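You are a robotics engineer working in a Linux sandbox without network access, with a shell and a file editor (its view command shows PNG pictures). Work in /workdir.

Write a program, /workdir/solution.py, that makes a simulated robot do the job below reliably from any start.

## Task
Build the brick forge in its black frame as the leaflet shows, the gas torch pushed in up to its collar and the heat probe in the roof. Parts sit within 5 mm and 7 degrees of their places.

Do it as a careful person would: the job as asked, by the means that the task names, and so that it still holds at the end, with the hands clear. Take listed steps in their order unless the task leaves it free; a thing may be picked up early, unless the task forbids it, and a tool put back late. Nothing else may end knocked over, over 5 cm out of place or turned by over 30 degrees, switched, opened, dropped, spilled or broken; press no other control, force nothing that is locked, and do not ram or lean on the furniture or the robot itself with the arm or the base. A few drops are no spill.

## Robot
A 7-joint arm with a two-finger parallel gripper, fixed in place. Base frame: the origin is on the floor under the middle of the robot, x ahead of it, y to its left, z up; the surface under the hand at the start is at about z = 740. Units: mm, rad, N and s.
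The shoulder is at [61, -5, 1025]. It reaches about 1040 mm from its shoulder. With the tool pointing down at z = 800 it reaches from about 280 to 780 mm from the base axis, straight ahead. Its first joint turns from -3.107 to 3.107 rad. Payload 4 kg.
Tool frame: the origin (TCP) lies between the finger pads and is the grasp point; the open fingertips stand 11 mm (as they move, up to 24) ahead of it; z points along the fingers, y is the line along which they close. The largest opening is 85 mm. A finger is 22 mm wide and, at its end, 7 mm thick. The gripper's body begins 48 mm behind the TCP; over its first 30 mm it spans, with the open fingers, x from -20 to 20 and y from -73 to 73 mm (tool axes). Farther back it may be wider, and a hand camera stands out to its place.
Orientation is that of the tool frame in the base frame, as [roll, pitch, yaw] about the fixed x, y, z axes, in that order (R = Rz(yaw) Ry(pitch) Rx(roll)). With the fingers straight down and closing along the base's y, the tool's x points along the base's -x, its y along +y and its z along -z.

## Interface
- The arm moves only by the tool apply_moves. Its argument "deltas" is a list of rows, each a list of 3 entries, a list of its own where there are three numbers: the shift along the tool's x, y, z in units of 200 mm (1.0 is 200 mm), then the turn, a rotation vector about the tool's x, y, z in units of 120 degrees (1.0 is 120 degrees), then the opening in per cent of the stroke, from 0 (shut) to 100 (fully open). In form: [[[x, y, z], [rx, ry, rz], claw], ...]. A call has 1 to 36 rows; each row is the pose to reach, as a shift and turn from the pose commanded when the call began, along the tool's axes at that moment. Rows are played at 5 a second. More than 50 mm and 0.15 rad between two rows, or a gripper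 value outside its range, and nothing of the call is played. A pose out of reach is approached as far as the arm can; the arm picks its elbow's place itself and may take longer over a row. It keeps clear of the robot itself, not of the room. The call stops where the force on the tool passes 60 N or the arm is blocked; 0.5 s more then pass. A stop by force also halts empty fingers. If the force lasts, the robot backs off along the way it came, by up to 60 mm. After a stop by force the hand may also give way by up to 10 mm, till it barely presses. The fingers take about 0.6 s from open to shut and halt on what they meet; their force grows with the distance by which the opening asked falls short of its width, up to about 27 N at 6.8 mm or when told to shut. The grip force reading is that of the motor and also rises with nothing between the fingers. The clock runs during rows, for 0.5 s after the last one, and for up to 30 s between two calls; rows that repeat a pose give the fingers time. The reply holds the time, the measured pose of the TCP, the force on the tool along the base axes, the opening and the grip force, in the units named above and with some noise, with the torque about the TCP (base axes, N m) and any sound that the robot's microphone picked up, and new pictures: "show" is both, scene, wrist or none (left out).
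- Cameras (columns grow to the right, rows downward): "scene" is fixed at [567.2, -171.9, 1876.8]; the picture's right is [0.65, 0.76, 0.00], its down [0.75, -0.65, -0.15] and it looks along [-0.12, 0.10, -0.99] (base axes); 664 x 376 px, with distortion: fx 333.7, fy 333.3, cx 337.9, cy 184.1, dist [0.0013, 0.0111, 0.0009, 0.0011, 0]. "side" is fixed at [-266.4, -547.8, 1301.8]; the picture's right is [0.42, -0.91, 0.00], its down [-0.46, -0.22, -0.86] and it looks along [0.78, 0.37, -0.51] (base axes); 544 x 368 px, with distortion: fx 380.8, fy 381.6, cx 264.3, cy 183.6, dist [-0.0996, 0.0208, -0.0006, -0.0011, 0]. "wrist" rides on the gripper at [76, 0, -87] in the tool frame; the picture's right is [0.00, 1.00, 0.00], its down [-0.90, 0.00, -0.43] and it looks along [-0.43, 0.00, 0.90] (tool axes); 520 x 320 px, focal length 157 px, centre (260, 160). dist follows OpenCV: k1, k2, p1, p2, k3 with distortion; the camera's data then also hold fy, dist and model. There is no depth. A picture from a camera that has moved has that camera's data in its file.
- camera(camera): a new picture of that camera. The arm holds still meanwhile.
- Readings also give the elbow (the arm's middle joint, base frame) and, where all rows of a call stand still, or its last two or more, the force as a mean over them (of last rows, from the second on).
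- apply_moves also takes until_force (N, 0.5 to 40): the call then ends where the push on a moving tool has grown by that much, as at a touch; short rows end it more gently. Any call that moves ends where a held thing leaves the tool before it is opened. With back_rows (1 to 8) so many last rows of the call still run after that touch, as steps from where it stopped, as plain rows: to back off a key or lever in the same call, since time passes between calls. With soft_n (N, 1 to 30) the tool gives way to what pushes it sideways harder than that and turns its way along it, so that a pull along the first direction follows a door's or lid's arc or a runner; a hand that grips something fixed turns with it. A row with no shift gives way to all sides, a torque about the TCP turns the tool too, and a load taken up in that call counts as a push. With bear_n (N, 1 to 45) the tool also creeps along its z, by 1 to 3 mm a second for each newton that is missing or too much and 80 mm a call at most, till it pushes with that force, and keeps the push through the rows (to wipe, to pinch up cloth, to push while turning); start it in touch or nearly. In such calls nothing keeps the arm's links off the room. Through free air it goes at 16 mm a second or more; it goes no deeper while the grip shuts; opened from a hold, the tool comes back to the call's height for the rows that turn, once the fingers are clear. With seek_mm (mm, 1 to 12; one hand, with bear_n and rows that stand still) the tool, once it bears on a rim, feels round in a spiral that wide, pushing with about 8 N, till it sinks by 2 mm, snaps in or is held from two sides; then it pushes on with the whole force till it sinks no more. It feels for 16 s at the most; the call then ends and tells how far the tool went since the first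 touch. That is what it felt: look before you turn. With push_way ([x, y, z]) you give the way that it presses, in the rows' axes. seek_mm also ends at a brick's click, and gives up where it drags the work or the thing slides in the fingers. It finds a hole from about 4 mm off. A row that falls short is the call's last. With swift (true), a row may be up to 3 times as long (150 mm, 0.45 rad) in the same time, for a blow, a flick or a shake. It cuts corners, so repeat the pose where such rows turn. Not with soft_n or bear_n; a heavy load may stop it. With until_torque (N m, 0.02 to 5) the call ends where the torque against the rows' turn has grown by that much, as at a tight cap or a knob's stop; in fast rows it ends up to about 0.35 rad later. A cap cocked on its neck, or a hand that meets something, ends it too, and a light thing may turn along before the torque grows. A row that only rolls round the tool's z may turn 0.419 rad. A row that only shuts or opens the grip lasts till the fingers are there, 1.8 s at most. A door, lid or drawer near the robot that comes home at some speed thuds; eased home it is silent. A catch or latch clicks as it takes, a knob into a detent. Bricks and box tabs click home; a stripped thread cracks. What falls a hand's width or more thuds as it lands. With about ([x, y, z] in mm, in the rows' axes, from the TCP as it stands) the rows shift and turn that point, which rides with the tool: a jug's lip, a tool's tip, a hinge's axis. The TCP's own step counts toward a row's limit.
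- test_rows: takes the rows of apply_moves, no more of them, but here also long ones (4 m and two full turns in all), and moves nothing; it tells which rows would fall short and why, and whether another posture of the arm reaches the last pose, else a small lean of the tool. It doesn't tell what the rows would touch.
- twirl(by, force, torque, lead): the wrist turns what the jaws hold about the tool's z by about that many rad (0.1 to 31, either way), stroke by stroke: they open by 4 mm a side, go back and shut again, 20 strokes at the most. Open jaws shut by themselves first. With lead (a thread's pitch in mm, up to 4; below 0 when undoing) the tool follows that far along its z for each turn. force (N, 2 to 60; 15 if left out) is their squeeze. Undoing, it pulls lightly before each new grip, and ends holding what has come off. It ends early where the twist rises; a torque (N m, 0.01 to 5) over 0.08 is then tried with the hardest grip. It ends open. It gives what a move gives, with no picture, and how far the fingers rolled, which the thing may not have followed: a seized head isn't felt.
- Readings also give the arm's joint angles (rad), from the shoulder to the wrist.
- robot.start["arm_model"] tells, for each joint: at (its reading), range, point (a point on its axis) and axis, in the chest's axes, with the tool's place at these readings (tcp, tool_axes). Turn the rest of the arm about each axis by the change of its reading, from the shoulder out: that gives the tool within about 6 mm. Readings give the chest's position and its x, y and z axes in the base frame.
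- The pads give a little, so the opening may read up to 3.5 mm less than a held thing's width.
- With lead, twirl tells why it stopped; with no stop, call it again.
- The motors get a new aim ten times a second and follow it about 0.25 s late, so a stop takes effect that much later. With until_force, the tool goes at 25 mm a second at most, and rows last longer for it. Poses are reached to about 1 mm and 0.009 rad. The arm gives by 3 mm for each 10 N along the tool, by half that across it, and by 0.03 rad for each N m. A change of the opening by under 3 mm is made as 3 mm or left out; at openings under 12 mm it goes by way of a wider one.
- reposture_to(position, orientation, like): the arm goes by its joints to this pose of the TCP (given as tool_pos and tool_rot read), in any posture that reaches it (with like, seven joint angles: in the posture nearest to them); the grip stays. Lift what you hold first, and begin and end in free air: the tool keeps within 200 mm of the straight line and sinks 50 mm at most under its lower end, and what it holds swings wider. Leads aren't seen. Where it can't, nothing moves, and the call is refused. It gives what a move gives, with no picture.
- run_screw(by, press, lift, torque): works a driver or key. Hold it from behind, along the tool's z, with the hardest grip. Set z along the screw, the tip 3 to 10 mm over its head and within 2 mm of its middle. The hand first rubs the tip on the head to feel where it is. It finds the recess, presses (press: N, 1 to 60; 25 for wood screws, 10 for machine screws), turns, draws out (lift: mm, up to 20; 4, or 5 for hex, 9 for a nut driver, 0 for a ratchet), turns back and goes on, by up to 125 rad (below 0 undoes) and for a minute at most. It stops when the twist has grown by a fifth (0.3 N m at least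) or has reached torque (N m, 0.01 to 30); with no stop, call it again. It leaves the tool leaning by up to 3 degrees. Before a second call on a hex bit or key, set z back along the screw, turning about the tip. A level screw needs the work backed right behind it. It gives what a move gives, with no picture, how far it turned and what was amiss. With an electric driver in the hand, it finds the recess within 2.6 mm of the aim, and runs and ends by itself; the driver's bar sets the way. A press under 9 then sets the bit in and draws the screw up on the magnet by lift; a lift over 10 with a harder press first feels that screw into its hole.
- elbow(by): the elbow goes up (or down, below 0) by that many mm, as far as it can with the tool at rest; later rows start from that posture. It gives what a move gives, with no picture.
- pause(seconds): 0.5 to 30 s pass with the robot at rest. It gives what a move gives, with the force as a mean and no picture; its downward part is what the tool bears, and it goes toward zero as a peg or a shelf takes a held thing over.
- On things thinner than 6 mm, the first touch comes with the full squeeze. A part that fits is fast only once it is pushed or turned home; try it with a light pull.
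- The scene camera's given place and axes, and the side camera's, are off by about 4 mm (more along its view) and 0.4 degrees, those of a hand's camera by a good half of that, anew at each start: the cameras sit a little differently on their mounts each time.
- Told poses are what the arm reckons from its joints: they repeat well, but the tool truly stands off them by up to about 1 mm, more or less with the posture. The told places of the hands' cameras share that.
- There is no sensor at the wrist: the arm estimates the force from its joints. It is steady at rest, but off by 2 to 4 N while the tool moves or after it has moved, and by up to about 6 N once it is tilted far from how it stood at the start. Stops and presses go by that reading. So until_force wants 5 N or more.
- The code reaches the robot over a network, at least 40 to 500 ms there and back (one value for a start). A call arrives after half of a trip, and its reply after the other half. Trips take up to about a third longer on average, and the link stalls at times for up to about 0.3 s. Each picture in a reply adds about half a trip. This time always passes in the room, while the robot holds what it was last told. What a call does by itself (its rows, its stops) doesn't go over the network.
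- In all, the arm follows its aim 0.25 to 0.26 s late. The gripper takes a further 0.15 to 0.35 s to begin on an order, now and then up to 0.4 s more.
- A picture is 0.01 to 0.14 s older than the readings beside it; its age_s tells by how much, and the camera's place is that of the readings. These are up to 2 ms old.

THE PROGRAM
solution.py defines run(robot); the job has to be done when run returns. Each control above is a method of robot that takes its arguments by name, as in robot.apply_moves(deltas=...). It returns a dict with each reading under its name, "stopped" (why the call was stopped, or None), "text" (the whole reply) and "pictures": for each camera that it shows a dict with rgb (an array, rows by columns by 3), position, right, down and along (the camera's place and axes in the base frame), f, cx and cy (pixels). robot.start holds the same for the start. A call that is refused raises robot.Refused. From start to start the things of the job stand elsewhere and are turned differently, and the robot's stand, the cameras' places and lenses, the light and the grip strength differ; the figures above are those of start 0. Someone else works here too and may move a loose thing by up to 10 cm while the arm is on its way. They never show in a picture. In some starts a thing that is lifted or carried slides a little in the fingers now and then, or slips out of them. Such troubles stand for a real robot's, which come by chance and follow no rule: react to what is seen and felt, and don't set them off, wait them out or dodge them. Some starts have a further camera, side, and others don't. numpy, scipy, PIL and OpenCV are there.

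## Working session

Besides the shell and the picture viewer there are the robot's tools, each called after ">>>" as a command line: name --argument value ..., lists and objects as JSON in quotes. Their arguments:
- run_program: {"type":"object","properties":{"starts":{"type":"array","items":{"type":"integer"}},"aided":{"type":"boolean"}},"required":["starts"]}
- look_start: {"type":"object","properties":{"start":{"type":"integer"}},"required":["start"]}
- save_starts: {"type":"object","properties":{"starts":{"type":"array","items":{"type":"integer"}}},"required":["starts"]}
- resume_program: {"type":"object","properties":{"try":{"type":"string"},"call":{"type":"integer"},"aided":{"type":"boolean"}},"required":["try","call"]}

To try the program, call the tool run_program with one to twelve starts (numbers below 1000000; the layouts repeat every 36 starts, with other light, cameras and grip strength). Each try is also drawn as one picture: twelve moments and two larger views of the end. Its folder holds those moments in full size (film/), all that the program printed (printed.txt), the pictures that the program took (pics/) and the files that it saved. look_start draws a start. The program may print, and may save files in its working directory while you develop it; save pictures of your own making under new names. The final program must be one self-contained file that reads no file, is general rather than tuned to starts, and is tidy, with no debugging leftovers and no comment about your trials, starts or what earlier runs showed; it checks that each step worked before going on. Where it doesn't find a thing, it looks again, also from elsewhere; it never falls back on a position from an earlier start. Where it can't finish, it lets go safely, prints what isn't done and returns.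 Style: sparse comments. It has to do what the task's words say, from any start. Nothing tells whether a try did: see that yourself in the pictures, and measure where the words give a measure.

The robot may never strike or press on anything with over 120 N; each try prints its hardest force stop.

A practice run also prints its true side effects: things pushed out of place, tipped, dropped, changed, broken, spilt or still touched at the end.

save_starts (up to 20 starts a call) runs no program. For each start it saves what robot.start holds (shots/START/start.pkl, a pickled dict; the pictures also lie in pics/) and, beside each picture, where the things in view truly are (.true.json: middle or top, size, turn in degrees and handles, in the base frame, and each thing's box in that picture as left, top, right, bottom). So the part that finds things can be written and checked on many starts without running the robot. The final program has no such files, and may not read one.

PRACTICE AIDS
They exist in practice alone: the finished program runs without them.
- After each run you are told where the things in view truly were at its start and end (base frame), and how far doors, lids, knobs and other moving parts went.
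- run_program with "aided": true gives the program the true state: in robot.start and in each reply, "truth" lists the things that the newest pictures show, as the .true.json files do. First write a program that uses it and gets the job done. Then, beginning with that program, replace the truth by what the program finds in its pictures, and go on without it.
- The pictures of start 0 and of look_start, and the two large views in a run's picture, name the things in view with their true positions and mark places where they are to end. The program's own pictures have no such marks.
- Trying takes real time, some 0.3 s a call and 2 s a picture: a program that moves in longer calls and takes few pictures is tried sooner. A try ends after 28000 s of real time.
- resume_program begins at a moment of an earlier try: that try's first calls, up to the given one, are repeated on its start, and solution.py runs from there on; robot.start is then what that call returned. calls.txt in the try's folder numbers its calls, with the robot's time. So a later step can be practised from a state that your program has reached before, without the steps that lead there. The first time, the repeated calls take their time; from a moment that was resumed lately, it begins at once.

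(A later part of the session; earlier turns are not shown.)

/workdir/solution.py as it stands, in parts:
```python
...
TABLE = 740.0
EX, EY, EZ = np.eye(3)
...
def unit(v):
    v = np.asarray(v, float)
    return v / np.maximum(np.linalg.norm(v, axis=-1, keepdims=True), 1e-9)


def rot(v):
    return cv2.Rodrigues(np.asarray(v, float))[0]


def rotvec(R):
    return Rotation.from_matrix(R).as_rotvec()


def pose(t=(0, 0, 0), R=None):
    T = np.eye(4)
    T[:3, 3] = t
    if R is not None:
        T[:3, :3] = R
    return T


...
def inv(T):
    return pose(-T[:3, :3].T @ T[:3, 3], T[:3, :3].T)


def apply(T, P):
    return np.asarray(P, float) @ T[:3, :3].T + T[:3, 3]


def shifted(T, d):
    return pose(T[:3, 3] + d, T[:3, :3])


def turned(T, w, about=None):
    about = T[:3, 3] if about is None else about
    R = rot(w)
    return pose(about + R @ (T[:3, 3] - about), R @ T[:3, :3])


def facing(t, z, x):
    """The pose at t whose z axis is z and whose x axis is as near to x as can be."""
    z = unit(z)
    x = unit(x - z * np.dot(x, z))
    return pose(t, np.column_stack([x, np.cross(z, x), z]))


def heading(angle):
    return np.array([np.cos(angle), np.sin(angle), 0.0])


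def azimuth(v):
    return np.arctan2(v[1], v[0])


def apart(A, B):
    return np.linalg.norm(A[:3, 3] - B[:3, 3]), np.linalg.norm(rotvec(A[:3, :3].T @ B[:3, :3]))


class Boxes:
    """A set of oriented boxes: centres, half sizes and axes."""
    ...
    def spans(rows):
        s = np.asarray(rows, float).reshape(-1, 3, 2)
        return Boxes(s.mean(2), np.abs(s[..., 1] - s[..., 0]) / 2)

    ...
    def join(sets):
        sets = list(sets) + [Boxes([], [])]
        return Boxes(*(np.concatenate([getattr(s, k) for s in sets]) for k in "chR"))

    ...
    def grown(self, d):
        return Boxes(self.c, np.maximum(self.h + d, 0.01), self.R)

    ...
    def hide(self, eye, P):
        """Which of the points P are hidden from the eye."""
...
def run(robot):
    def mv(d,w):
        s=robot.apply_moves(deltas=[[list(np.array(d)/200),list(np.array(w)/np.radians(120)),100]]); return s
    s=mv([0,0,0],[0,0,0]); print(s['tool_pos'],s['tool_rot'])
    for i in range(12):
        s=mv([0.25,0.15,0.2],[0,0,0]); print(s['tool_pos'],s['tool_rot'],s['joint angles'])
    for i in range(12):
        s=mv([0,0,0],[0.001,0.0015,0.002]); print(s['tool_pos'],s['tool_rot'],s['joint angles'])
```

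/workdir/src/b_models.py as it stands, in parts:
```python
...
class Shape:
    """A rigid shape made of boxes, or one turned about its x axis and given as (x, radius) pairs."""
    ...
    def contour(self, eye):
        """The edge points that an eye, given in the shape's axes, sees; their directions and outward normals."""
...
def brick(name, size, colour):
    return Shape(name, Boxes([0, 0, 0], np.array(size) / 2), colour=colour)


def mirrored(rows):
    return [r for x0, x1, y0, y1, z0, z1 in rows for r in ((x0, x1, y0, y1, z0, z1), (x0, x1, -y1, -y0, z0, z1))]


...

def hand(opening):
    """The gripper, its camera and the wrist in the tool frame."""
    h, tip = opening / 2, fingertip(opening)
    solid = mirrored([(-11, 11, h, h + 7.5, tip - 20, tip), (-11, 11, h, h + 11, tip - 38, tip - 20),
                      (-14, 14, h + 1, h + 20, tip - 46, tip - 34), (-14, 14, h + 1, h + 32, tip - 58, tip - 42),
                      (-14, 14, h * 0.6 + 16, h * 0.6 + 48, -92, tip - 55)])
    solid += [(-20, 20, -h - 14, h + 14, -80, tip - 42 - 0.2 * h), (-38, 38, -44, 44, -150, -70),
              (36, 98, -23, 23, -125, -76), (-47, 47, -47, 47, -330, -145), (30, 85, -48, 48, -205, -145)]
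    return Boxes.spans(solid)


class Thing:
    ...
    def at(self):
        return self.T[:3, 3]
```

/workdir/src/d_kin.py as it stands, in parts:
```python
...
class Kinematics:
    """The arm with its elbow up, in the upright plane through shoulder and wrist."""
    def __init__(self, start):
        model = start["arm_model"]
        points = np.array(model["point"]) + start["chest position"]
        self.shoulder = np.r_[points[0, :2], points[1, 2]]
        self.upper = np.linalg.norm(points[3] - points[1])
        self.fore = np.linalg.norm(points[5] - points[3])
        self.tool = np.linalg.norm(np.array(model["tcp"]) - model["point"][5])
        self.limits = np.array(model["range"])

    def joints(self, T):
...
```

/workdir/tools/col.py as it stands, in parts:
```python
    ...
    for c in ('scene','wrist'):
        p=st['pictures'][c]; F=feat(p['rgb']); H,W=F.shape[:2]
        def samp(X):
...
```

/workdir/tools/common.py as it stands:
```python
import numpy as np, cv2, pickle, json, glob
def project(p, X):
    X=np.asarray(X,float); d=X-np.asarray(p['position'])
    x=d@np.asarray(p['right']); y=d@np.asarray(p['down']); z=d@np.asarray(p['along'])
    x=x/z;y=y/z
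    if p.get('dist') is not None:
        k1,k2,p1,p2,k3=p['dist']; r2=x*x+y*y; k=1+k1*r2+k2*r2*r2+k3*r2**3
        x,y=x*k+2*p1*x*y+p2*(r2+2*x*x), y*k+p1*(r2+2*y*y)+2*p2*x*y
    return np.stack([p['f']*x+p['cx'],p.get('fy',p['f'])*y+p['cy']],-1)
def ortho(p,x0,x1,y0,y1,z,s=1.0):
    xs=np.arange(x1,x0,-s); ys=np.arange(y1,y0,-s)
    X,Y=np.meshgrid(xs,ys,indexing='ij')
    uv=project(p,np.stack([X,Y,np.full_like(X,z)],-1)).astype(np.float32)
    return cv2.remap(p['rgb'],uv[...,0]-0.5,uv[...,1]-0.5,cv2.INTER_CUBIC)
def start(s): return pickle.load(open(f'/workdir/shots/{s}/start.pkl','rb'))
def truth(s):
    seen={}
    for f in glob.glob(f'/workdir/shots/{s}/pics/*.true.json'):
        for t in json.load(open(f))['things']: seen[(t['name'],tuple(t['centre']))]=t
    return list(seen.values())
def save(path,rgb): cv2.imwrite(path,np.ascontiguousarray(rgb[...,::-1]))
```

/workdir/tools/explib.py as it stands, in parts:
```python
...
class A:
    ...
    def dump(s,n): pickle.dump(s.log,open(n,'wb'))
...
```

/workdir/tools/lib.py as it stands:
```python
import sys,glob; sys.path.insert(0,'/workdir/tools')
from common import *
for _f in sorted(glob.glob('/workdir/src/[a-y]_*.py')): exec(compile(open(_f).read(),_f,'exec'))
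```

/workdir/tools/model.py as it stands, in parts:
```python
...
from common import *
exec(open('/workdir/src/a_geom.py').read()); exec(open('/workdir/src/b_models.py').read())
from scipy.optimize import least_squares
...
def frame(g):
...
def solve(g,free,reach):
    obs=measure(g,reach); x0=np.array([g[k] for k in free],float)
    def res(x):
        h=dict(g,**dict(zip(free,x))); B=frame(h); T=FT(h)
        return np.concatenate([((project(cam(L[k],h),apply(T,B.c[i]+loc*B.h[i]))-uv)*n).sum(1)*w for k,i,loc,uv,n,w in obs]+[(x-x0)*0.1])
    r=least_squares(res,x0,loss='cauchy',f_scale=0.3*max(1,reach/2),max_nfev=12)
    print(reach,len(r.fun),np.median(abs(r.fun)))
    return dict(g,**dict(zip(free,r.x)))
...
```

```bash
cd /workdir/src; python3 - <<'E'
s=open('b_models.py').read()
s+='''

# The frame's axes: x toward its back, y away from the torch rest, origin on the table under the chamber's middle.
FLOOR, LEDGE, RIM, POST = 14.0, 19.5, 27.0, 110.0
FRAME = Shape("frame", Boxes.spans(mirrored([
    (-117, 80, 61.5, 64.5, 0, RIM), (-77, 77, 28.3, 62, 0, LEDGE), (-115, -79, 16.5, 19.5, 0, 23.5),
    (63.5, 80, 61.5, 64.5, 0, POST), (77, 80, 49, 64.5, 0, POST),
    (-80, -63.5, 61.5, 64.5, 0, POST), (-80, -77, 49, 64.5, 0, POST)]) + [
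    (-117, 80, -64.5, 64.5, 0, FLOOR), (77, 80, -64.5, 64.5, 0, 50), (-80, -77, -64.5, 64.5, 0, 23.5),
    (-117, -114, -64.5, 64.5, 0, RIM), (-20, 20, -185, 90, 0, 4.5), (-18, 18, -152, -144, 0, 47),
    (-18, -11.3, -152, -144, 0, 63), (11.3, 18, -152, -144, 0, 63)]), outline_only=True)
HOLDER = Shape("probe stand", Boxes.spans([(-18, 18, -18, 18, 0, 70), (-12, 12, -40, 40, 0, 3)]))
CRADLE = Shape("torch stand", Boxes.spans(mirrored([
    (-18, 18, 35, 43, 0, 25.5), (-18, -12, 35, 43, 0, 43), (12, 18, 35, 43, 0, 43)]) + [(-18, 18, -43, 43, 0, 6)]))
LEAFLET = Shape("leaflet", Boxes([0, 0, 151], [1, 210, 151]).at(pose(R=rot(EY * 0.506))), outline_only=True)

HEARTH = brick("hearth slab", (152, 55, 22), "slate")
WALL = brick("wall brick", (152, 32, 76), "sand")
BACK = brick("back brick", (32, 54, 59.5), "sand")
ROOF = brick("roof brick", (48, 121, 32), "sand")
CROWN = brick("drilled roof brick", (52, 121, 52), "pink")
DOOR = brick("door brick", (32, 40, 82), "red")
# Both point along +x.
TORCH = Shape("gas torch", profile=[
    (-90, 0), (-90, 5), (-78, 5), (-78, 8), (-73, 20.5), (-63, 20.5), (-45, 10.5), (54, 10.5), (54, 17), (60, 17),
    (60, 12.5), (89, 12.5), (90, 11.5), (90, 0)])
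PROBE = Shape("heat probe", profile=[
    (-44.5, 0), (-44.5, 12), (-42, 14), (-26.5, 14), (-26.5, 9), (-19.5, 9), (-19.5, 5), (38.5, 5), (44.5, 1),
    (44.5, 0)])
'''
open('b_models.py','w').write(s)
E
cat > c_vision.py <<'E'


# ---------------------------------------------------------------- pictures

class View:
    """One picture. The mount is the hand camera's correction in its own axes, shared by all its pictures."""

    def __init__(self, picture, mount, tool=None, opening=85.0):
        self.rgb = picture["rgb"].astype(np.float32)
        self.told = pose(picture["position"], np.column_stack([picture[k] for k in ("right", "down", "along")]))
        self.focal = np.array([picture["f"], picture.get("fy") or picture["f"]])
        self.centre = np.array([picture["cx"], picture["cy"]]) - 0.5
        self.dist = picture.get("dist")
        self.mount, self.tool = mount, tool
        self.blind = Boxes([], []) if tool is None else hand(opening, camera=False).grown(1.5).at(tool)
        log = np.log(cv2.GaussianBlur(self.rgb, (0, 0), 0.6) + 2)
        self.tone = np.dstack([log.mean(2), log[..., 0] - log[..., 2], log[..., 1] - (log[..., 0] + log[..., 2]) / 2])
        self.open = np.ones(self.rgb.shape[:2], np.uint8)
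        for corners in self.blind.corners():
            uv = self.project(corners)[0]
            cv2.fillConvexPoly(self.open, cv2.convexHull(np.clip(uv, -2000, 2000).astype(np.int32)), 0)

    @property
    def T(self):
        return self.told @ pose(self.mount[:3], rot(self.mount[3:]))

    def project(self, P):
        """Pixels of the points, and which of them fall in the picture."""
        c = apply(inv(self.T), P)
        xy = c[..., :2] / np.maximum(c[..., 2:], 1.0)
        r2 = (xy ** 2).sum(-1, keepdims=True)
        if self.dist is not None:
            k1, k2, p1, p2, k3 = self.dist
            x, y = xy[..., :1], xy[..., 1:]
            xy = xy * (1 + r2 * (k1 + r2 * (k2 + r2 * k3))) + np.concatenate(
                [2 * p1 * x * y + p2 * (r2 + 2 * x * x), p1 * (r2 + 2 * y * y) + 2 * p2 * x * y], -1)
        uv = xy * self.focal + self.centre
        within = (uv > 2).all(-1) & (uv < np.array(self.open.shape[::-1]) - 3).all(-1)
        return uv, within & (c[..., 2] > 20) & (r2[..., 0] < 4)

    def sample(self, image, P):
        """The image's values where the points fall, and which of them the hand leaves in sight."""
        uv, within = self.project(P)
        u, v = np.where(within[..., None], uv + 0.5, 0).astype(int).T
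        return image[v.T, u.T], within & (self.open[v.T, u.T] > 0)

    def seen(self, thing, others):
        """The thing's edge points in sight, with their directions and outward normals, in the base frame."""
        eye = self.T[:3, 3]
        P, D, N = thing.shape.contour(apply(inv(thing.T), eye))
        P, D, N = apply(thing.T, P), D @ thing.T[:3, :3].T, N @ thing.T[:3, :3].T
        keep = self.project(P)[1]
        keep[keep] = ~self.blind.hide(eye, P[keep])
        keep[keep] = ~others.hide(eye, P[keep])
        return P[keep], D[keep], N[keep]

    def edges_near(self, P, D, N, reach):
        """For each point the picture's best edge within reach pixels: offset, contrast and pixel normal."""
        uv = self.project(P)[0]
        along = unit(self.project(P + D)[0] - uv)
        across = along[:, ::-1] * [1, -1]
        across *= np.sign(((self.project(P + 0.5 * N)[0] - uv) * across).sum(1, keepdims=True))
        s = np.arange(-reach - 1, reach + 1.01, 0.5)
        line = 0
        for a in (-1.2, 0, 1.2):
            q = (uv[:, None] + across[:, None] * s[:, None] + a * along[:, None]).astype(np.float32)
            line = line + cv2.remap(self.rgb, q[..., 0], q[..., 1], cv2.INTER_CUBIC, borderMode=cv2.BORDER_REPLICATE)
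        step, level = line[:, 2:] - line[:, :-2], line.mean((1, 2))[:, None] + 30
        grey = step.mean(2, keepdims=True)
        g = np.sqrt(grey[..., 0] ** 2 + 3 * ((step - grey) ** 2).sum(2)) / level
        s = s[1:-1]
        peak = np.pad((g[:, 1:-1] >= g[:, :-2]) & (g[:, 1:-1] > g[:, 2:]), ((0, 0), (1, 1)))
        j = np.clip((peak * np.sqrt(g) * np.exp(-0.6 * (s / reach) ** 2)).argmax(1), 1, len(s) - 2)
        i = np.arange(len(j))
        a, b, c = g[i, j - 1], g[i, j], g[i, j + 1]
        offset = s[j] + 0.5 * np.clip((a - c) / (2 * (a - 2 * b + c) - 1e-9), -1, 1)
        return offset, b * peak[i, j], across


def spread(shift, turn, axes=np.eye(3)):
    """The stiffness that ties a fit to its first guess, from the spreads expected along and about the axes."""
    K = np.zeros((6, 6))
    K[:3, :3] = axes @ np.diag(np.broadcast_to(shift, 3) ** -2.0) @ axes.T
    K[3:, 3:] = axes @ np.diag(np.broadcast_to(turn, 3) ** -2.0) @ axes.T
    return K


STANDING = spread(np.array([30, 30, 0.02]), np.array([1e-4, 1e-4, 0.5]))
FREE = spread(15.0, 0.2)
MOUNT = spread(2.5, 0.005)


def fit(things, ties, views, scene=(), reaches=(5, 3, 2, 1.5, 1.5), mount=None):
    """Moves the things, and with mount the camera's correction, till their edges lie on those in the pictures."""
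    first = [t.T for t in things]
    n = 6 * len(things)
    for reach in reaches:
        H, b = np.zeros((n + 6, n + 6)), np.zeros(n + 6)
        for k, thing in enumerate(things):
            own = slice(6 * k, 6 * k + 6)
            others = Boxes.join(o.boxes for o in dict.fromkeys([*things, *scene]) if o is not thing).grown(-0.3)
            index = np.r_[own, n:n + 6]
            for view in views:
                P, D, N = view.seen(thing, others)
                if len(P) < 4:
                    continue
                offset, contrast, across = view.edges_near(P, D, N, reach)
                uv = view.project(P)[0]
                g = np.column_stack([((view.project(P + 0.1 * e)[0] - uv) * across).sum(1) * 10 for e in np.eye(3)])
                eye, R = view.T[:3, 3], view.T[:3, :3]
                J = np.hstack([g, np.cross(P - thing.at, g), -g @ R, -np.cross(P - eye, g) @ R])
                w = np.clip(contrast / 0.08 - 0.25, 0, 1) / (1 + (offset / (0.3 * reach)) ** 2)
                H[np.ix_(index, index)] += (J.T * w) @ J
                b[index] += (J.T * w) @ offset
            H[own, own] += ties[k]
            b[own] -= ties[k] @ np.r_[thing.at - first[k][:3, 3], rotvec(thing.T[:3, :3] @ first[k][:3, :3].T)]
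        if mount is None:
            x = np.linalg.solve(H[:n, :n], b[:n])
        else:
            H[n:, n:] += MOUNT
            b[n:] -= MOUNT @ mount
            x = np.linalg.solve(H, b)
            mount += x[n:]
        for thing, d in zip(things, x.reshape(-1, 6)):
            thing.T = shifted(turned(thing.T, d[3:]), d[:3])


def support(thing, views, scene=(), within=1.0):
    """The share of the thing's edge points that lie on an edge in the pictures, and how many were in sight."""
    others = Boxes.join(o.boxes for o in scene if o is not thing).grown(-0.3)
    good = total = 0
    for view in views:
        P, D, N = view.seen(thing, others)
        if len(P):
            offset, contrast, _ = view.edges_near(P, D, N, 2.5)
            good += ((np.abs(offset) < within) & (contrast > 0.035)).sum()
            total += len(P)
    return good / max(total, 1), total
E
python3 - <<'E'
s=open('/workdir/src/b_models.py').read()
s=s.replace('''def hand(opening):''','''def hand(opening, camera=True):''')
s=s.replace('''    solid += [(-20, 20, -h - 14, h + 14, -80, tip - 42 - 0.2 * h), (-38, 38, -44, 44, -150, -70),
              (36, 98, -23, 23, -125, -76), (-47, 47, -47, 47, -330, -145), (30, 85, -48, 48, -205, -145)]
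''','''    solid += mirrored([(-20, 20, 0.5 * h, h + 14, -70, tip - 39)]) + [(-20, 20, -44, 44, -80, -50)]
    if camera:
        solid += [(-38, 38, -44, 44, -150, -70), (36, 98, -23, 23, -125, -76), (-47, 47, -47, 47, -330, -145),
                  (30, 85, -48, 48, -205, -145)]
''')
open('/workdir/src/b_models.py','w').write(s)
E
cat > f_arm.py <<'E'


# ---------------------------------------------------------------- moving

class Trouble(Exception):
    """A step did not go as planned."""


def between(A, B, step=35.0, turn=0.12):
    far, angle = apart(A, B)
    n = max(1, int(np.ceil(max(far / step, angle / turn))))
    w = rotvec(B[:3, :3] @ A[:3, :3].T)
    return [shifted(turned(A, w * f), (B[:3, 3] - A[:3, 3]) * f) for f in np.arange(1, n + 1) / n]


class Arm:
    def __init__(self, robot):
        self.robot, self.state = robot, robot.start
        self.kin = Kinematics(robot.start)
        self.aim = self.T
        self.jaws = 85.0
        self.mount = np.zeros(6)

    @property
    def T(self):
        return pose(self.state["tool_pos"], Rotation.from_euler("xyz", self.state["tool_rot"]).as_matrix())

    @property
    def opening(self):
        return float(np.clip(self.state["opening"], 0, 85))

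    def play(self, poses, jaws=None, **options):
        """Plays the poses as rows; tells whether the arm got to the last one."""
        self.jaws = self.jaws if jaws is None else float(np.clip(jaws, 0, 85))
        for i in range(0, len(poses), 36):
            steps = [inv(self.aim) @ T for T in poses[i:i + 36]]
            rows = [[(D[:3, 3] / 200).tolist(), (rotvec(D[:3, :3]) / np.radians(120)).tolist(), self.jaws / 0.85]
                    for D in steps]
            self.state = self.robot.apply_moves(deltas=rows, **options)
            self.aim = poses[i:i + 36][-1]
            far, angle = apart(self.aim, self.T)
            if self.state["stopped"] or far > 10 or angle > 0.06:
                self.aim = self.T
                return False
        return True

    def line(self, T, jaws=None, step=35.0, **options):
        return self.play(between(self.aim, T, step), jaws, **options)

    def look(self):
        return View(self.robot.camera(camera="wrist")["pictures"]["wrist"], self.mount, self.T, self.opening)

    def reposture(self, T):
        angles = Rotation.from_matrix(T[:3, :3]).as_euler("xyz")
        self.state = self.robot.reposture_to(position=T[:3, 3].tolist(), orientation=angles.tolist(),
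                                             like=self.kin.joints(T).tolist())
        self.aim = self.T
E
cd ../tools; cat > e5.py <<'E'
import pickle
def sweep(kin,A,B):
    qa,qb=kin.joints(A),kin.joints(B)
    P=[kin.pose(qa+(qb-qa)*f) for f in np.linspace(0,1,61)]
    s=np.r_[0,np.cumsum([max(apart(a,b)[0]/45,apart(a,b)[1]/0.135) for a,b in zip(P,P[1:])])]
    n=int(np.ceil(s[-1])); fs=np.interp(np.arange(1,n+1)/n*s[-1],s,np.linspace(0,1,61))
    return [kin.pose(qa+(qb-qa)*f) for f in fs]
CAMERA=np.array([76,0,-87.])
def run(robot):
    arm=Arm(robot); kin=arm.kin
    v=View(robot.start['pictures']['scene'],np.zeros(6))
    a,r=np.meshgrid(np.linspace(-1.9,1.9,190),np.linspace(450,750,30))
    P=kin.shoulder*[1,1,0]+np.dstack([r*np.cos(a),r*np.sin(a),TABLE+0*r])
    t,ok=v.sample(v.tone,P); t,a=t[ok],a[ok]
    m=np.median(t[t[:,1]<=np.percentile(t[:,1],12)],0)
    for i in range(3): k=np.linalg.norm((t-m)*[0.25,1,1],axis=1)<0.12; m=np.median(t[k],0)
    lo,hi=np.percentile(a[k],[3,97]); print('span',lo,hi,m)
    log=[]
    poses=[]
    for f,r,tilt in ((0.15,520,0.42),(0.5,520,0.42),(0.85,520,0.42),(0.7,460,0.03),(0.3,460,0.03)):
        h=heading(lo+f*(hi-lo)); T=facing(kin.shoulder*[1,1,0]+r*h+(TABLE+400)*EZ,-EZ+np.tan(tilt)*h,h)
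        poses.append(shifted(T,-T[:3,:3]@CAMERA))
    arm.reposture(poses[0])
    for T in poses:
        if T is not poses[0]: arm.play(sweep(kin,arm.aim,T))
        r=robot.camera(camera='wrist'); log.append(dict(r['pictures']['wrist'],tool=arm.T,opening=arm.opening))
    print(arm.state['time_s'],arm.state['joint angles'],kin.joints(T).round(2))
    pickle.dump(log,open('survey.pkl','wb'))
E
cd ..; cat src/[a-y]_*.py tools/e5.py > solution.py; cd tools; python3 -c "
from lib import *
for s in range(36):
    st=start(s); kin=Kinematics(st)
    v=View(st['pictures']['scene'],np.zeros(6))
    a,r=np.meshgrid(np.linspace(-1.9,1.9,190),np.linspace(450,750,30))
    P=kin.shoulder*[1,1,0]+np.dstack([r*np.cos(a),r*np.sin(a),TABLE+0*r])
    t,ok=v.sample(v.tone,P); t,a=t[ok],a[ok]
    m=np.median(t[t[:,1]<=np.percentile(t[:,1],12)],0)
    for i in range(3): k=np.linalg.norm((t-m)*[0.25,1,1],axis=1)<0.12; m=np.median(t[k],0)
    az=[azimuth(np.array(x['centre'])-kin.shoulder) for x in truth(s)]
    print(s,np.percentile(a[k],[3,97]).round(2),np.round([min(az),max(az)],2),end=' | ')
"
```

```text
0 [-1.6   0.33] [-1.23  0.18] | 1 [-0.98  1.2 ] [-0.47  0.9 ] | 2 [-0.96  1.06] [-0.61  0.75] | 3 [-0.67  1.08] [-0.45  0.95] | 4 [-1.06  1.04] [-0.83  0.88] | 5 [-0.93  1.22] [-0.85  1.04] | 6 [-0.27  1.48] [-0.12  1.36] | 7 [-0.15  1.74] [0.04 1.41] | 8 [-0.59  1.28] [-0.31  1.16] | 9 [-0.82  0.93] [-0.48  0.89] | 10 [-1.1   1.16] [-0.87  1.03] | 11 [-0.93  1.06] [-0.71  0.72] | 12 [-1.84  0.07] [-1.69 -0.19] | 13 [-1.16  1.1 ] [-0.92  1.  ] | 14 [-0.59  1.18] [-0.36  0.99] | 15 [-0.85  1.18] [-0.36  1.02] | 16 [-1.   1.2] [-0.63  0.96] | 17 [-0.93  1.02] [-0.6   0.71] | 18 [-1.56  0.25] [-1.    0.07] | 19 [-0.83  1.  ] [-0.5   0.74] | 20 [-0.73  1.1 ] [-0.19  0.97] | 21 [-0.93  1.18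] [-0.65  0.83] | 22 [-0.73  1.18] [-0.33  1.05] | 23 [-0.91  1.06] [-0.67  0.83] | 24 [-0.93  1.08] [-0.7   0.84] | 25 [-0.87  1.06] [-0.46  0.85] | 26 [-0.25  1.64] [0.02 1.39] | 27 [-1.08  0.73] [-0.86  0.51] | 28 [-0.91  1.08] [-0.56  0.9 ] | 29 [-1.    1.24] [-0.4   1.02] | 30 [-0.96  1.16] [-0.6   1.01] | 31 [-0.93  0.96] [-0.58  0.89] | 32 [-0.96  1.16] [-0.52  0.97] | 33 [-1.8  0.4] [-1.44  0.16] | 34 [-0.69  1.24] [-0.29  1.11] | 35 [-0.41  1.02] [-0.44  0.85] | 
```

```bash
cd /workdir; ls -la . src tools runs; wc -l src/*.py tools/*.py
```

```text
.:
total 60
drwxr-xr-x  8 agent agent  4096 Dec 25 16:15 .
drwxr-xr-x 22 root  root   4096 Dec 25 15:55 ..
drwxr-xr-x  2 agent agent  4096 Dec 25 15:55 pics
drwxr-xr-x  8 agent agent  4096 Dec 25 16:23 runs
drwxr-xr-x 38 agent agent  4096 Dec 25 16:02 shots
-rw-r--r--  1 agent agent 25194 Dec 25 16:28 solution.py
drwxr-xr-x  2 agent agent  4096 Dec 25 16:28 src
drwxr-xr-x  3 agent agent  4096 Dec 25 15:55 start0
drwxr-xr-x  2 agent agent  4096 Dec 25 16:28 tools

runs:
total 32
drwxr-xr-x 8 agent agent 4096 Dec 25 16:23 .
drwxr-xr-x 8 agent agent 4096 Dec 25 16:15 ..
drwxr-xr-x 4 agent agent 4096 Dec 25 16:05 003_start5
drwxr-xr-x 4 agent agent 4096 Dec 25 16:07 004_start5
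drwxr-xr-x 4 agent agent 4096 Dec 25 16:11 005_start29
drwxr-xr-x 4 agent agent 4096 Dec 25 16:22 006_start29
drwxr-xr-x 4 agent agent 4096 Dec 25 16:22 006_start7
drwxr-xr-x 4 agent agent 4096 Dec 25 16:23 007_start7

src:
total 40
drwxr-xr-x 2 agent agent 4096 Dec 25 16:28 .
drwxr-xr-x 8 agent agent 4096 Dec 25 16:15 ..
-rw-r--r-- 1 agent agent 5134 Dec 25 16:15 a_geom.py
-rw-r--r-- 1 agent agent 7093 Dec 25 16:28 b_models.py
-rw-r--r-- 1 agent agent 6974 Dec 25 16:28 c_vision.py
-rw-r--r-- 1 agent agent 2261 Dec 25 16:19 d_kin.py
-rw-r--r-- 1 agent agent 2216 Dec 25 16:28 f_arm.py

tools:
total 68
drwxr-xr-x 2 agent agent 4096 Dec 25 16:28 .
drwxr-xr-x 8 agent agent 4096 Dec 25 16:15 ..
-rw-r--r-- 1 agent agent 1902 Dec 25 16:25 col.py
-rw-r--r-- 1 agent agent 1102 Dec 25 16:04 common.py
-rw-r--r-- 1 agent agent  815 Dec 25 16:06 e1.py
-rw-r--r-- 1 agent agent 1260 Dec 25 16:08 e2.py
-rw-r--r-- 1 agent agent 2309 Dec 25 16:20 e3.py
-rw-r--r-- 1 agent agent  442 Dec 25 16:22 e4.py
-rw-r--r-- 1 agent agent 1516 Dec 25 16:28 e5.py
-rw-r--r-- 1 agent agent 3675 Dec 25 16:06 explib.py
-rw-r--r-- 1 agent agent 1355 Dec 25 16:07 leaf.py
-rw-r--r-- 1 agent agent  171 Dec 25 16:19 lib.py
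-rw-r--r-- 1 agent agent 5393 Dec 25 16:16 model.py
-rw-r--r-- 1 agent agent 1374 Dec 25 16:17 model2.py
-rw-r--r-- 1 agent agent 1666 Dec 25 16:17 tomo.py
-rw-r--r-- 1 agent agent 1498 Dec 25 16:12 tri.py
  149 src/a_geom.py
  145 src/b_models.py
  138 src/c_vision.py
   47 src/d_kin.py
   57 src/f_arm.py
   31 tools/col.py
   21 tools/common.py
   17 tools/e1.py
   26 tools/e2.py
   34 tools/e3.py
    8 tools/e4.py
   28 tools/e5.py
   72 tools/explib.py
   22 tools/leaf.py
    3 tools/lib.py
   75 tools/model.py
   23 tools/model2.py
   23 tools/tomo.py
   30 tools/tri.py
  949 total
```

```bash
cd /workdir; cat src/a_geom.py src/b_models.py
```

```text
"""Builds the brick forge: hearth, walls, back, roof, torch, probe, doors. Units: mm, rad, N."""
import itertools

import cv2
import numpy as np
from scipy.spatial.transform import Rotation

TABLE = 740.0
EX, EY, EZ = np.eye(3)


# ---------------------------------------------------------------- geometry

def unit(v):
    v = np.asarray(v, float)
    return v / np.maximum(np.linalg.norm(v, axis=-1, keepdims=True), 1e-9)


def rot(v):
    return cv2.Rodrigues(np.asarray(v, float))[0]


def rotvec(R):
    return Rotation.from_matrix(R).as_rotvec()


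def pose(t=(0, 0, 0), R=None):
    T = np.eye(4)
    T[:3, 3] = t
    if R is not None:
        T[:3, :3] = R
    return T


def flat(x, y, yaw, z=0.0):
    return pose((x, y, TABLE + z), rot(EZ * yaw))


def inv(T):
    return pose(-T[:3, :3].T @ T[:3, 3], T[:3, :3].T)


def apply(T, P):
    return np.asarray(P, float) @ T[:3, :3].T + T[:3, 3]


def shifted(T, d):
    return pose(T[:3, 3] + d, T[:3, :3])


def turned(T, w, about=None):
    about = T[:3, 3] if about is None else about
    R = rot(w)
    return pose(about + R @ (T[:3, 3] - about), R @ T[:3, :3])


def facing(t, z, x):
    """The pose at t whose z axis is z and whose x axis is as near to x as can be."""
    z = unit(z)
    x = unit(x - z * np.dot(x, z))
    return pose(t, np.column_stack([x, np.cross(z, x), z]))


def heading(angle):
    return np.array([np.cos(angle), np.sin(angle), 0.0])


def azimuth(v):
    return np.arctan2(v[1], v[0])


def apart(A, B):
    return np.linalg.norm(A[:3, 3] - B[:3, 3]), np.linalg.norm(rotvec(A[:3, :3].T @ B[:3, :3]))


class Boxes:
    """A set of oriented boxes: centres, half sizes and axes."""

    def __init__(self, c, h, R=None):
        self.c = np.asarray(c, float).reshape(-1, 3)
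        self.h = np.asarray(h, float).reshape(-1, 3)
        self.R = np.tile(np.eye(3), (len(self.c), 1, 1)) if R is None else np.asarray(R, float).reshape(-1, 3, 3)

    @staticmethod
    def spans(rows):
        s = np.asarray(rows, float).reshape(-1, 3, 2)
        return Boxes(s.mean(2), np.abs(s[..., 1] - s[..., 0]) / 2)

    @staticmethod
    def join(sets):
        sets = list(sets) + [Boxes([], [])]
        return Boxes(*(np.concatenate([getattr(s, k) for s in sets]) for k in "chR"))

    def at(self, T):
        return Boxes(apply(T, self.c), self.h, T[:3, :3] @ self.R)

    def grown(self, d):
        return Boxes(self.c, np.maximum(self.h + d, 0.01), self.R)

    def pick(self, keep):
        return Boxes(self.c[keep], self.h[keep], self.R[keep])

    def corners(self):
        signs = np.array(list(itertools.product((-1, 1), repeat=3)))
        return self.c[:, None] + (signs * self.h[:, None]) @ self.R.transpose(0, 2, 1)

    def distance(self, P):
        local = (np.asarray(P, float).reshape(-1, 3) - self.c[:, None]) @ self.R
        return np.linalg.norm(np.maximum(np.abs(local) - self.h[:, None], 0), axis=2).min(0, initial=1e9)

    def hide(self, eye, P):
        """Which of the points P are hidden from the eye."""
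        o = (eye - self.c[:, None]) @ self.R
        d = (P - eye) @ self.R
        d = np.where(np.abs(d) < 1e-9, 1e-9, d)
        a, b = (-self.h[:, None] - o) / d, (self.h[:, None] - o) / d
        enter, leave = np.minimum(a, b).max(2), np.maximum(a, b).min(2)
        return ((enter < leave) & (enter < 1) & (leave > 0)).any(0)

    def gap(self, other, enough=25.0):
        """A lower bound of the distance to the other set, by separating axes; below 0 they overlap."""
        d = other.c[None] - self.c[:, None]
        reach = np.einsum("nij,nj->ni", np.abs(self.R), self.h)[:, None] \
            + np.einsum("nij,nj->ni", np.abs(other.R), other.h)[None]
        i, j = np.nonzero((np.abs(d) - reach).max(2) < enough)
        if not len(i):
            return enough
        A, B = self.R[i].transpose(0, 2, 1), other.R[j].transpose(0, 2, 1)
        cross = np.cross(A[:, :, None], B[:, None]).reshape(-1, 9, 3)
        size = np.linalg.norm(cross, axis=2, keepdims=True)
        axes = np.concatenate([A, B, np.where(size > 1e-3, cross / np.maximum(size, 1e-3), A[:, :1])], 1)
        span = np.abs(axes @ self.R[i]) @ self.h[i][..., None] + np.abs(axes @ other.R[j]) @ other.h[j][..., None]
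        return min(enough, (np.abs(axes @ d[i, j][..., None]) - span).max(1).min())


def box_edges(boxes, step=4.0):
    """Points along the convex edges of a union of boxes, with their direction and the normals of both faces."""
    rows = []
    for c, h, R in zip(boxes.c, boxes.h, boxes.R):
        for k in range(3):
            i, j = (k + 1) % 3, (k + 2) % 3
            n = int(2 * (h[k] - 1.5) / step)
            for si, sj, s in itertools.product((-1, 1), (-1, 1), (np.arange(n + 1) - n / 2) * step):
                if h[k] >= 3:
                    p = c + R[:, k] * s + si * h[i] * R[:, i] + sj * h[j] * R[:, j]
                    rows.append([p, R[:, k], si * R[:, i], sj * R[:, j]])
    P, D, N1, N2 = np.array(rows).transpose(1, 0, 2)
    convex = (boxes.distance(P + 0.6 * N1 - 0.3 * N2) > 0) & (boxes.distance(P + 0.6 * N2 - 0.3 * N1) > 0)
    return P[convex], D[convex], N1[convex], N2[convex]


# ---------------------------------------------------------------- shapes

class Shape:
    """A rigid shape made of boxes, or one turned about its x axis and given as (x, radius) pairs."""

    def __init__(self, name, boxes=None, profile=None, colour=None, outline_only=False):
        self.name, self.colour, self.outline_only = name, colour, outline_only
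        self.profile = None if profile is None else np.array(profile, float)
        if profile is None:
            self.boxes = boxes
            self.edges = box_edges(boxes)
            return
        spans = []
        for (a, ra), (b, rb) in zip(profile, profile[1:]):
            cuts = np.linspace(0, 1, 2 + int(abs(rb - ra) // 4))
            for f, g in zip(cuts, cuts[1:]) if b > a else ():
                r = max(ra + f * (rb - ra), ra + g * (rb - ra))
                spans.append((a + f * (b - a), a + g * (b - a), -r, r, -r, r))
        square = Boxes.spans(spans)
        slim = Boxes(square.c, square.h * [1, 0.97, 0.5])
        self.boxes = Boxes.join(slim.at(pose(R=rot(EX * k * np.pi / 4))) for k in range(4))

    def inside(self, P):
        x, r = self.profile.T
        return np.hypot(P[..., 1], P[..., 2]) < np.interp(P[..., 0], x + 1e-6 * np.arange(len(x)), r, 0, 0) - 0.25

    def hides(self, eye, P):
        if self.profile is None:
            return self.boxes.grown(-0.15).hide(eye, P)
        steps = np.r_[0.7:10:0.7, 10:90:2.0]
        return self.inside(P[:, None] + unit(eye - P)[:, None] * steps[:, None]).any(1)

    def contour(self, eye):
        """The edge points that an eye, given in the shape's axes, sees; their directions and outward normals."""
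        if self.profile is None:
            P, D, N1, N2 = self.edges
            ray = unit(eye - P)
            a, b = (ray * N1).sum(1), (ray * N2).sum(1)
            keep = (np.maximum(a, b) > 0.05) & (np.minimum(np.abs(a), np.abs(b)) > 0.03)
            if self.outline_only:
                keep &= a * b < 0
            P, D, N = P[keep], D[keep], (N1 + N2)[keep]
        else:
            P, D, N = self.round_contour(eye)
        keep = ~self.hides(eye, P)
        P, D, N = P[keep], D[keep], N[keep]
        across = unit(np.cross(D, eye - P))
        N = across * np.sign((across * N).sum(1, keepdims=True))
        if self.outline_only:
            beyond = P + 2.0 * N
            keep = ~self.boxes.hide(eye, eye + 3 * (beyond - eye))
            P, D, N = P[keep], D[keep], N[keep]
        return P, D, N

    def round_contour(self, eye):
        rows = []
        off, bearing = max(np.hypot(eye[1], eye[2]), 1e-6), np.arctan2(eye[2], eye[1])
        for (a, ra), (b, rb) in zip(self.profile, self.profile[1:]):
            if b - a >= 4:
                slope, n = (rb - ra) / (b - a), int((b - a) // 3)
                for x in a + (np.arange(n) + 0.5) * (b - a) / n:
                    r = ra + slope * (x - a)
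                    c = (r + slope * (eye[0] - x)) / off
                    for phi in (bearing + np.arccos(c), bearing - np.arccos(c)) if abs(c) < 1 else ():
                        out = np.array([0, np.cos(phi), np.sin(phi)])
                        rows.append([EX * x + r * out, unit(EX + slope * out), out - slope * EX])
        for before, (x, r), after in zip(self.profile, self.profile[1:], self.profile[2:]):
            u, v = unit((x, r) - before), unit(after - (x, r))
            if u[0] * v[1] - u[1] * v[0] < -0.3:
                for phi in np.linspace(0, 2 * np.pi, max(8, int(2 * r)), endpoint=False):
                    out = np.array([0, np.cos(phi), np.sin(phi)])
                    p, n1, n2 = EX * x + r * out, u[0] * out - u[1] * EX, v[0] * out - v[1] * EX
                    if np.dot(eye - p, n1) * np.dot(eye - p, n2) < 0:
                        rows.append([p, np.cross(EX, out), n1 + n2])
        return np.array(rows).reshape(-1, 3, 3).transpose(1, 0, 2)


def brick(name, size, colour):
    return Shape(name, Boxes([0, 0, 0], np.array(size) / 2), colour=colour)


def mirrored(rows):
    return [r for x0, x1, y0, y1, z0, z1 in rows for r in ((x0, x1, y0, y1, z0, z1), (x0, x1, -y1, -y0, z0, z1))]


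def fingertip(opening):
    """How far the fingertips stand ahead of the TCP."""
    return np.sqrt(57.3 ** 2 - (opening / 2 - 5.5) ** 2) - 32.9


def hand(opening, camera=True):
    """The gripper, its camera and the wrist in the tool frame."""
    h, tip = opening / 2, fingertip(opening)
    solid = mirrored([(-11, 11, h, h + 7.5, tip - 20, tip), (-11, 11, h, h + 11, tip - 38, tip - 20),
                      (-14, 14, h + 1, h + 20, tip - 46, tip - 34), (-14, 14, h + 1, h + 32, tip - 58, tip - 42),
                      (-14, 14, h * 0.6 + 16, h * 0.6 + 48, -92, tip - 55)])
    solid += mirrored([(-20, 20, 0.5 * h, h + 14, -70, tip - 39)]) + [(-20, 20, -44, 44, -80, -50)]
    if camera:
        solid += [(-38, 38, -44, 44, -150, -70), (36, 98, -23, 23, -125, -76), (-47, 47, -47, 47, -330, -145),
                  (30, 85, -48, 48, -205, -145)]
    return Boxes.spans(solid)


class Thing:
    def __init__(self, shape, T):
        self.shape, self.T, self.name = shape, T, shape.name

    @property
    def boxes(self):
        return self.shape.boxes.at(self.T)

    @property
    def at(self):
        return self.T[:3, 3]


# The frame's axes: x toward its back, y away from the torch rest, origin on the table under the chamber's middle.
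FLOOR, LEDGE, RIM, POST = 14.0, 19.5, 27.0, 110.0
FRAME = Shape("frame", Boxes.spans(mirrored([
    (-117, 80, 61.5, 64.5, 0, RIM), (-77, 77, 28.3, 62, 0, LEDGE), (-115, -79, 16.5, 19.5, 0, 23.5),
    (63.5, 80, 61.5, 64.5, 0, POST), (77, 80, 49, 64.5, 0, POST),
    (-80, -63.5, 61.5, 64.5, 0, POST), (-80, -77, 49, 64.5, 0, POST)]) + [
    (-117, 80, -64.5, 64.5, 0, FLOOR), (77, 80, -64.5, 64.5, 0, 50), (-80, -77, -64.5, 64.5, 0, 23.5),
    (-117, -114, -64.5, 64.5, 0, RIM), (-20, 20, -185, 90, 0, 4.5), (-18, 18, -152, -144, 0, 47),
    (-18, -11.3, -152, -144, 0, 63), (11.3, 18, -152, -144, 0, 63)]), outline_only=True)
HOLDER = Shape("probe stand", Boxes.spans([(-18, 18, -18, 18, 0, 70), (-12, 12, -40, 40, 0, 3)]))
CRADLE = Shape("torch stand", Boxes.spans(mirrored([
    (-18, 18, 35, 43, 0, 25.5), (-18, -12, 35, 43, 0, 43), (12, 18, 35, 43, 0, 43)]) + [(-18, 18, -43, 43, 0, 6)]))
LEAFLET = Shape("leaflet", Boxes([0, 0, 151], [1, 210, 151]).at(pose(R=rot(EY * 0.506))), outline_only=True)

HEARTH = brick("hearth slab", (152, 55, 22), "slate")
WALL = brick("wall brick", (152, 32, 76), "sand")
BACK = brick("back brick", (32, 54, 59.5), "sand")
ROOF = brick("roof brick", (48, 121, 32), "sand")
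CROWN = brick("drilled roof brick", (52, 121, 52), "pink")
DOOR = brick("door brick", (32, 40, 82), "red")
# Both point along +x.
TORCH = Shape("gas torch", profile=[
    (-90, 0), (-90, 5), (-78, 5), (-78, 8), (-73, 20.5), (-63, 20.5), (-45, 10.5), (54, 10.5), (54, 17), (60, 17),
    (60, 12.5), (89, 12.5), (90, 11.5), (90, 0)])
PROBE = Shape("heat probe", profile=[
    (-44.5, 0), (-44.5, 12), (-42, 14), (-26.5, 14), (-26.5, 9), (-19.5, 9), (-19.5, 5), (38.5, 5), (44.5, 1),
    (44.5, 0)])
```

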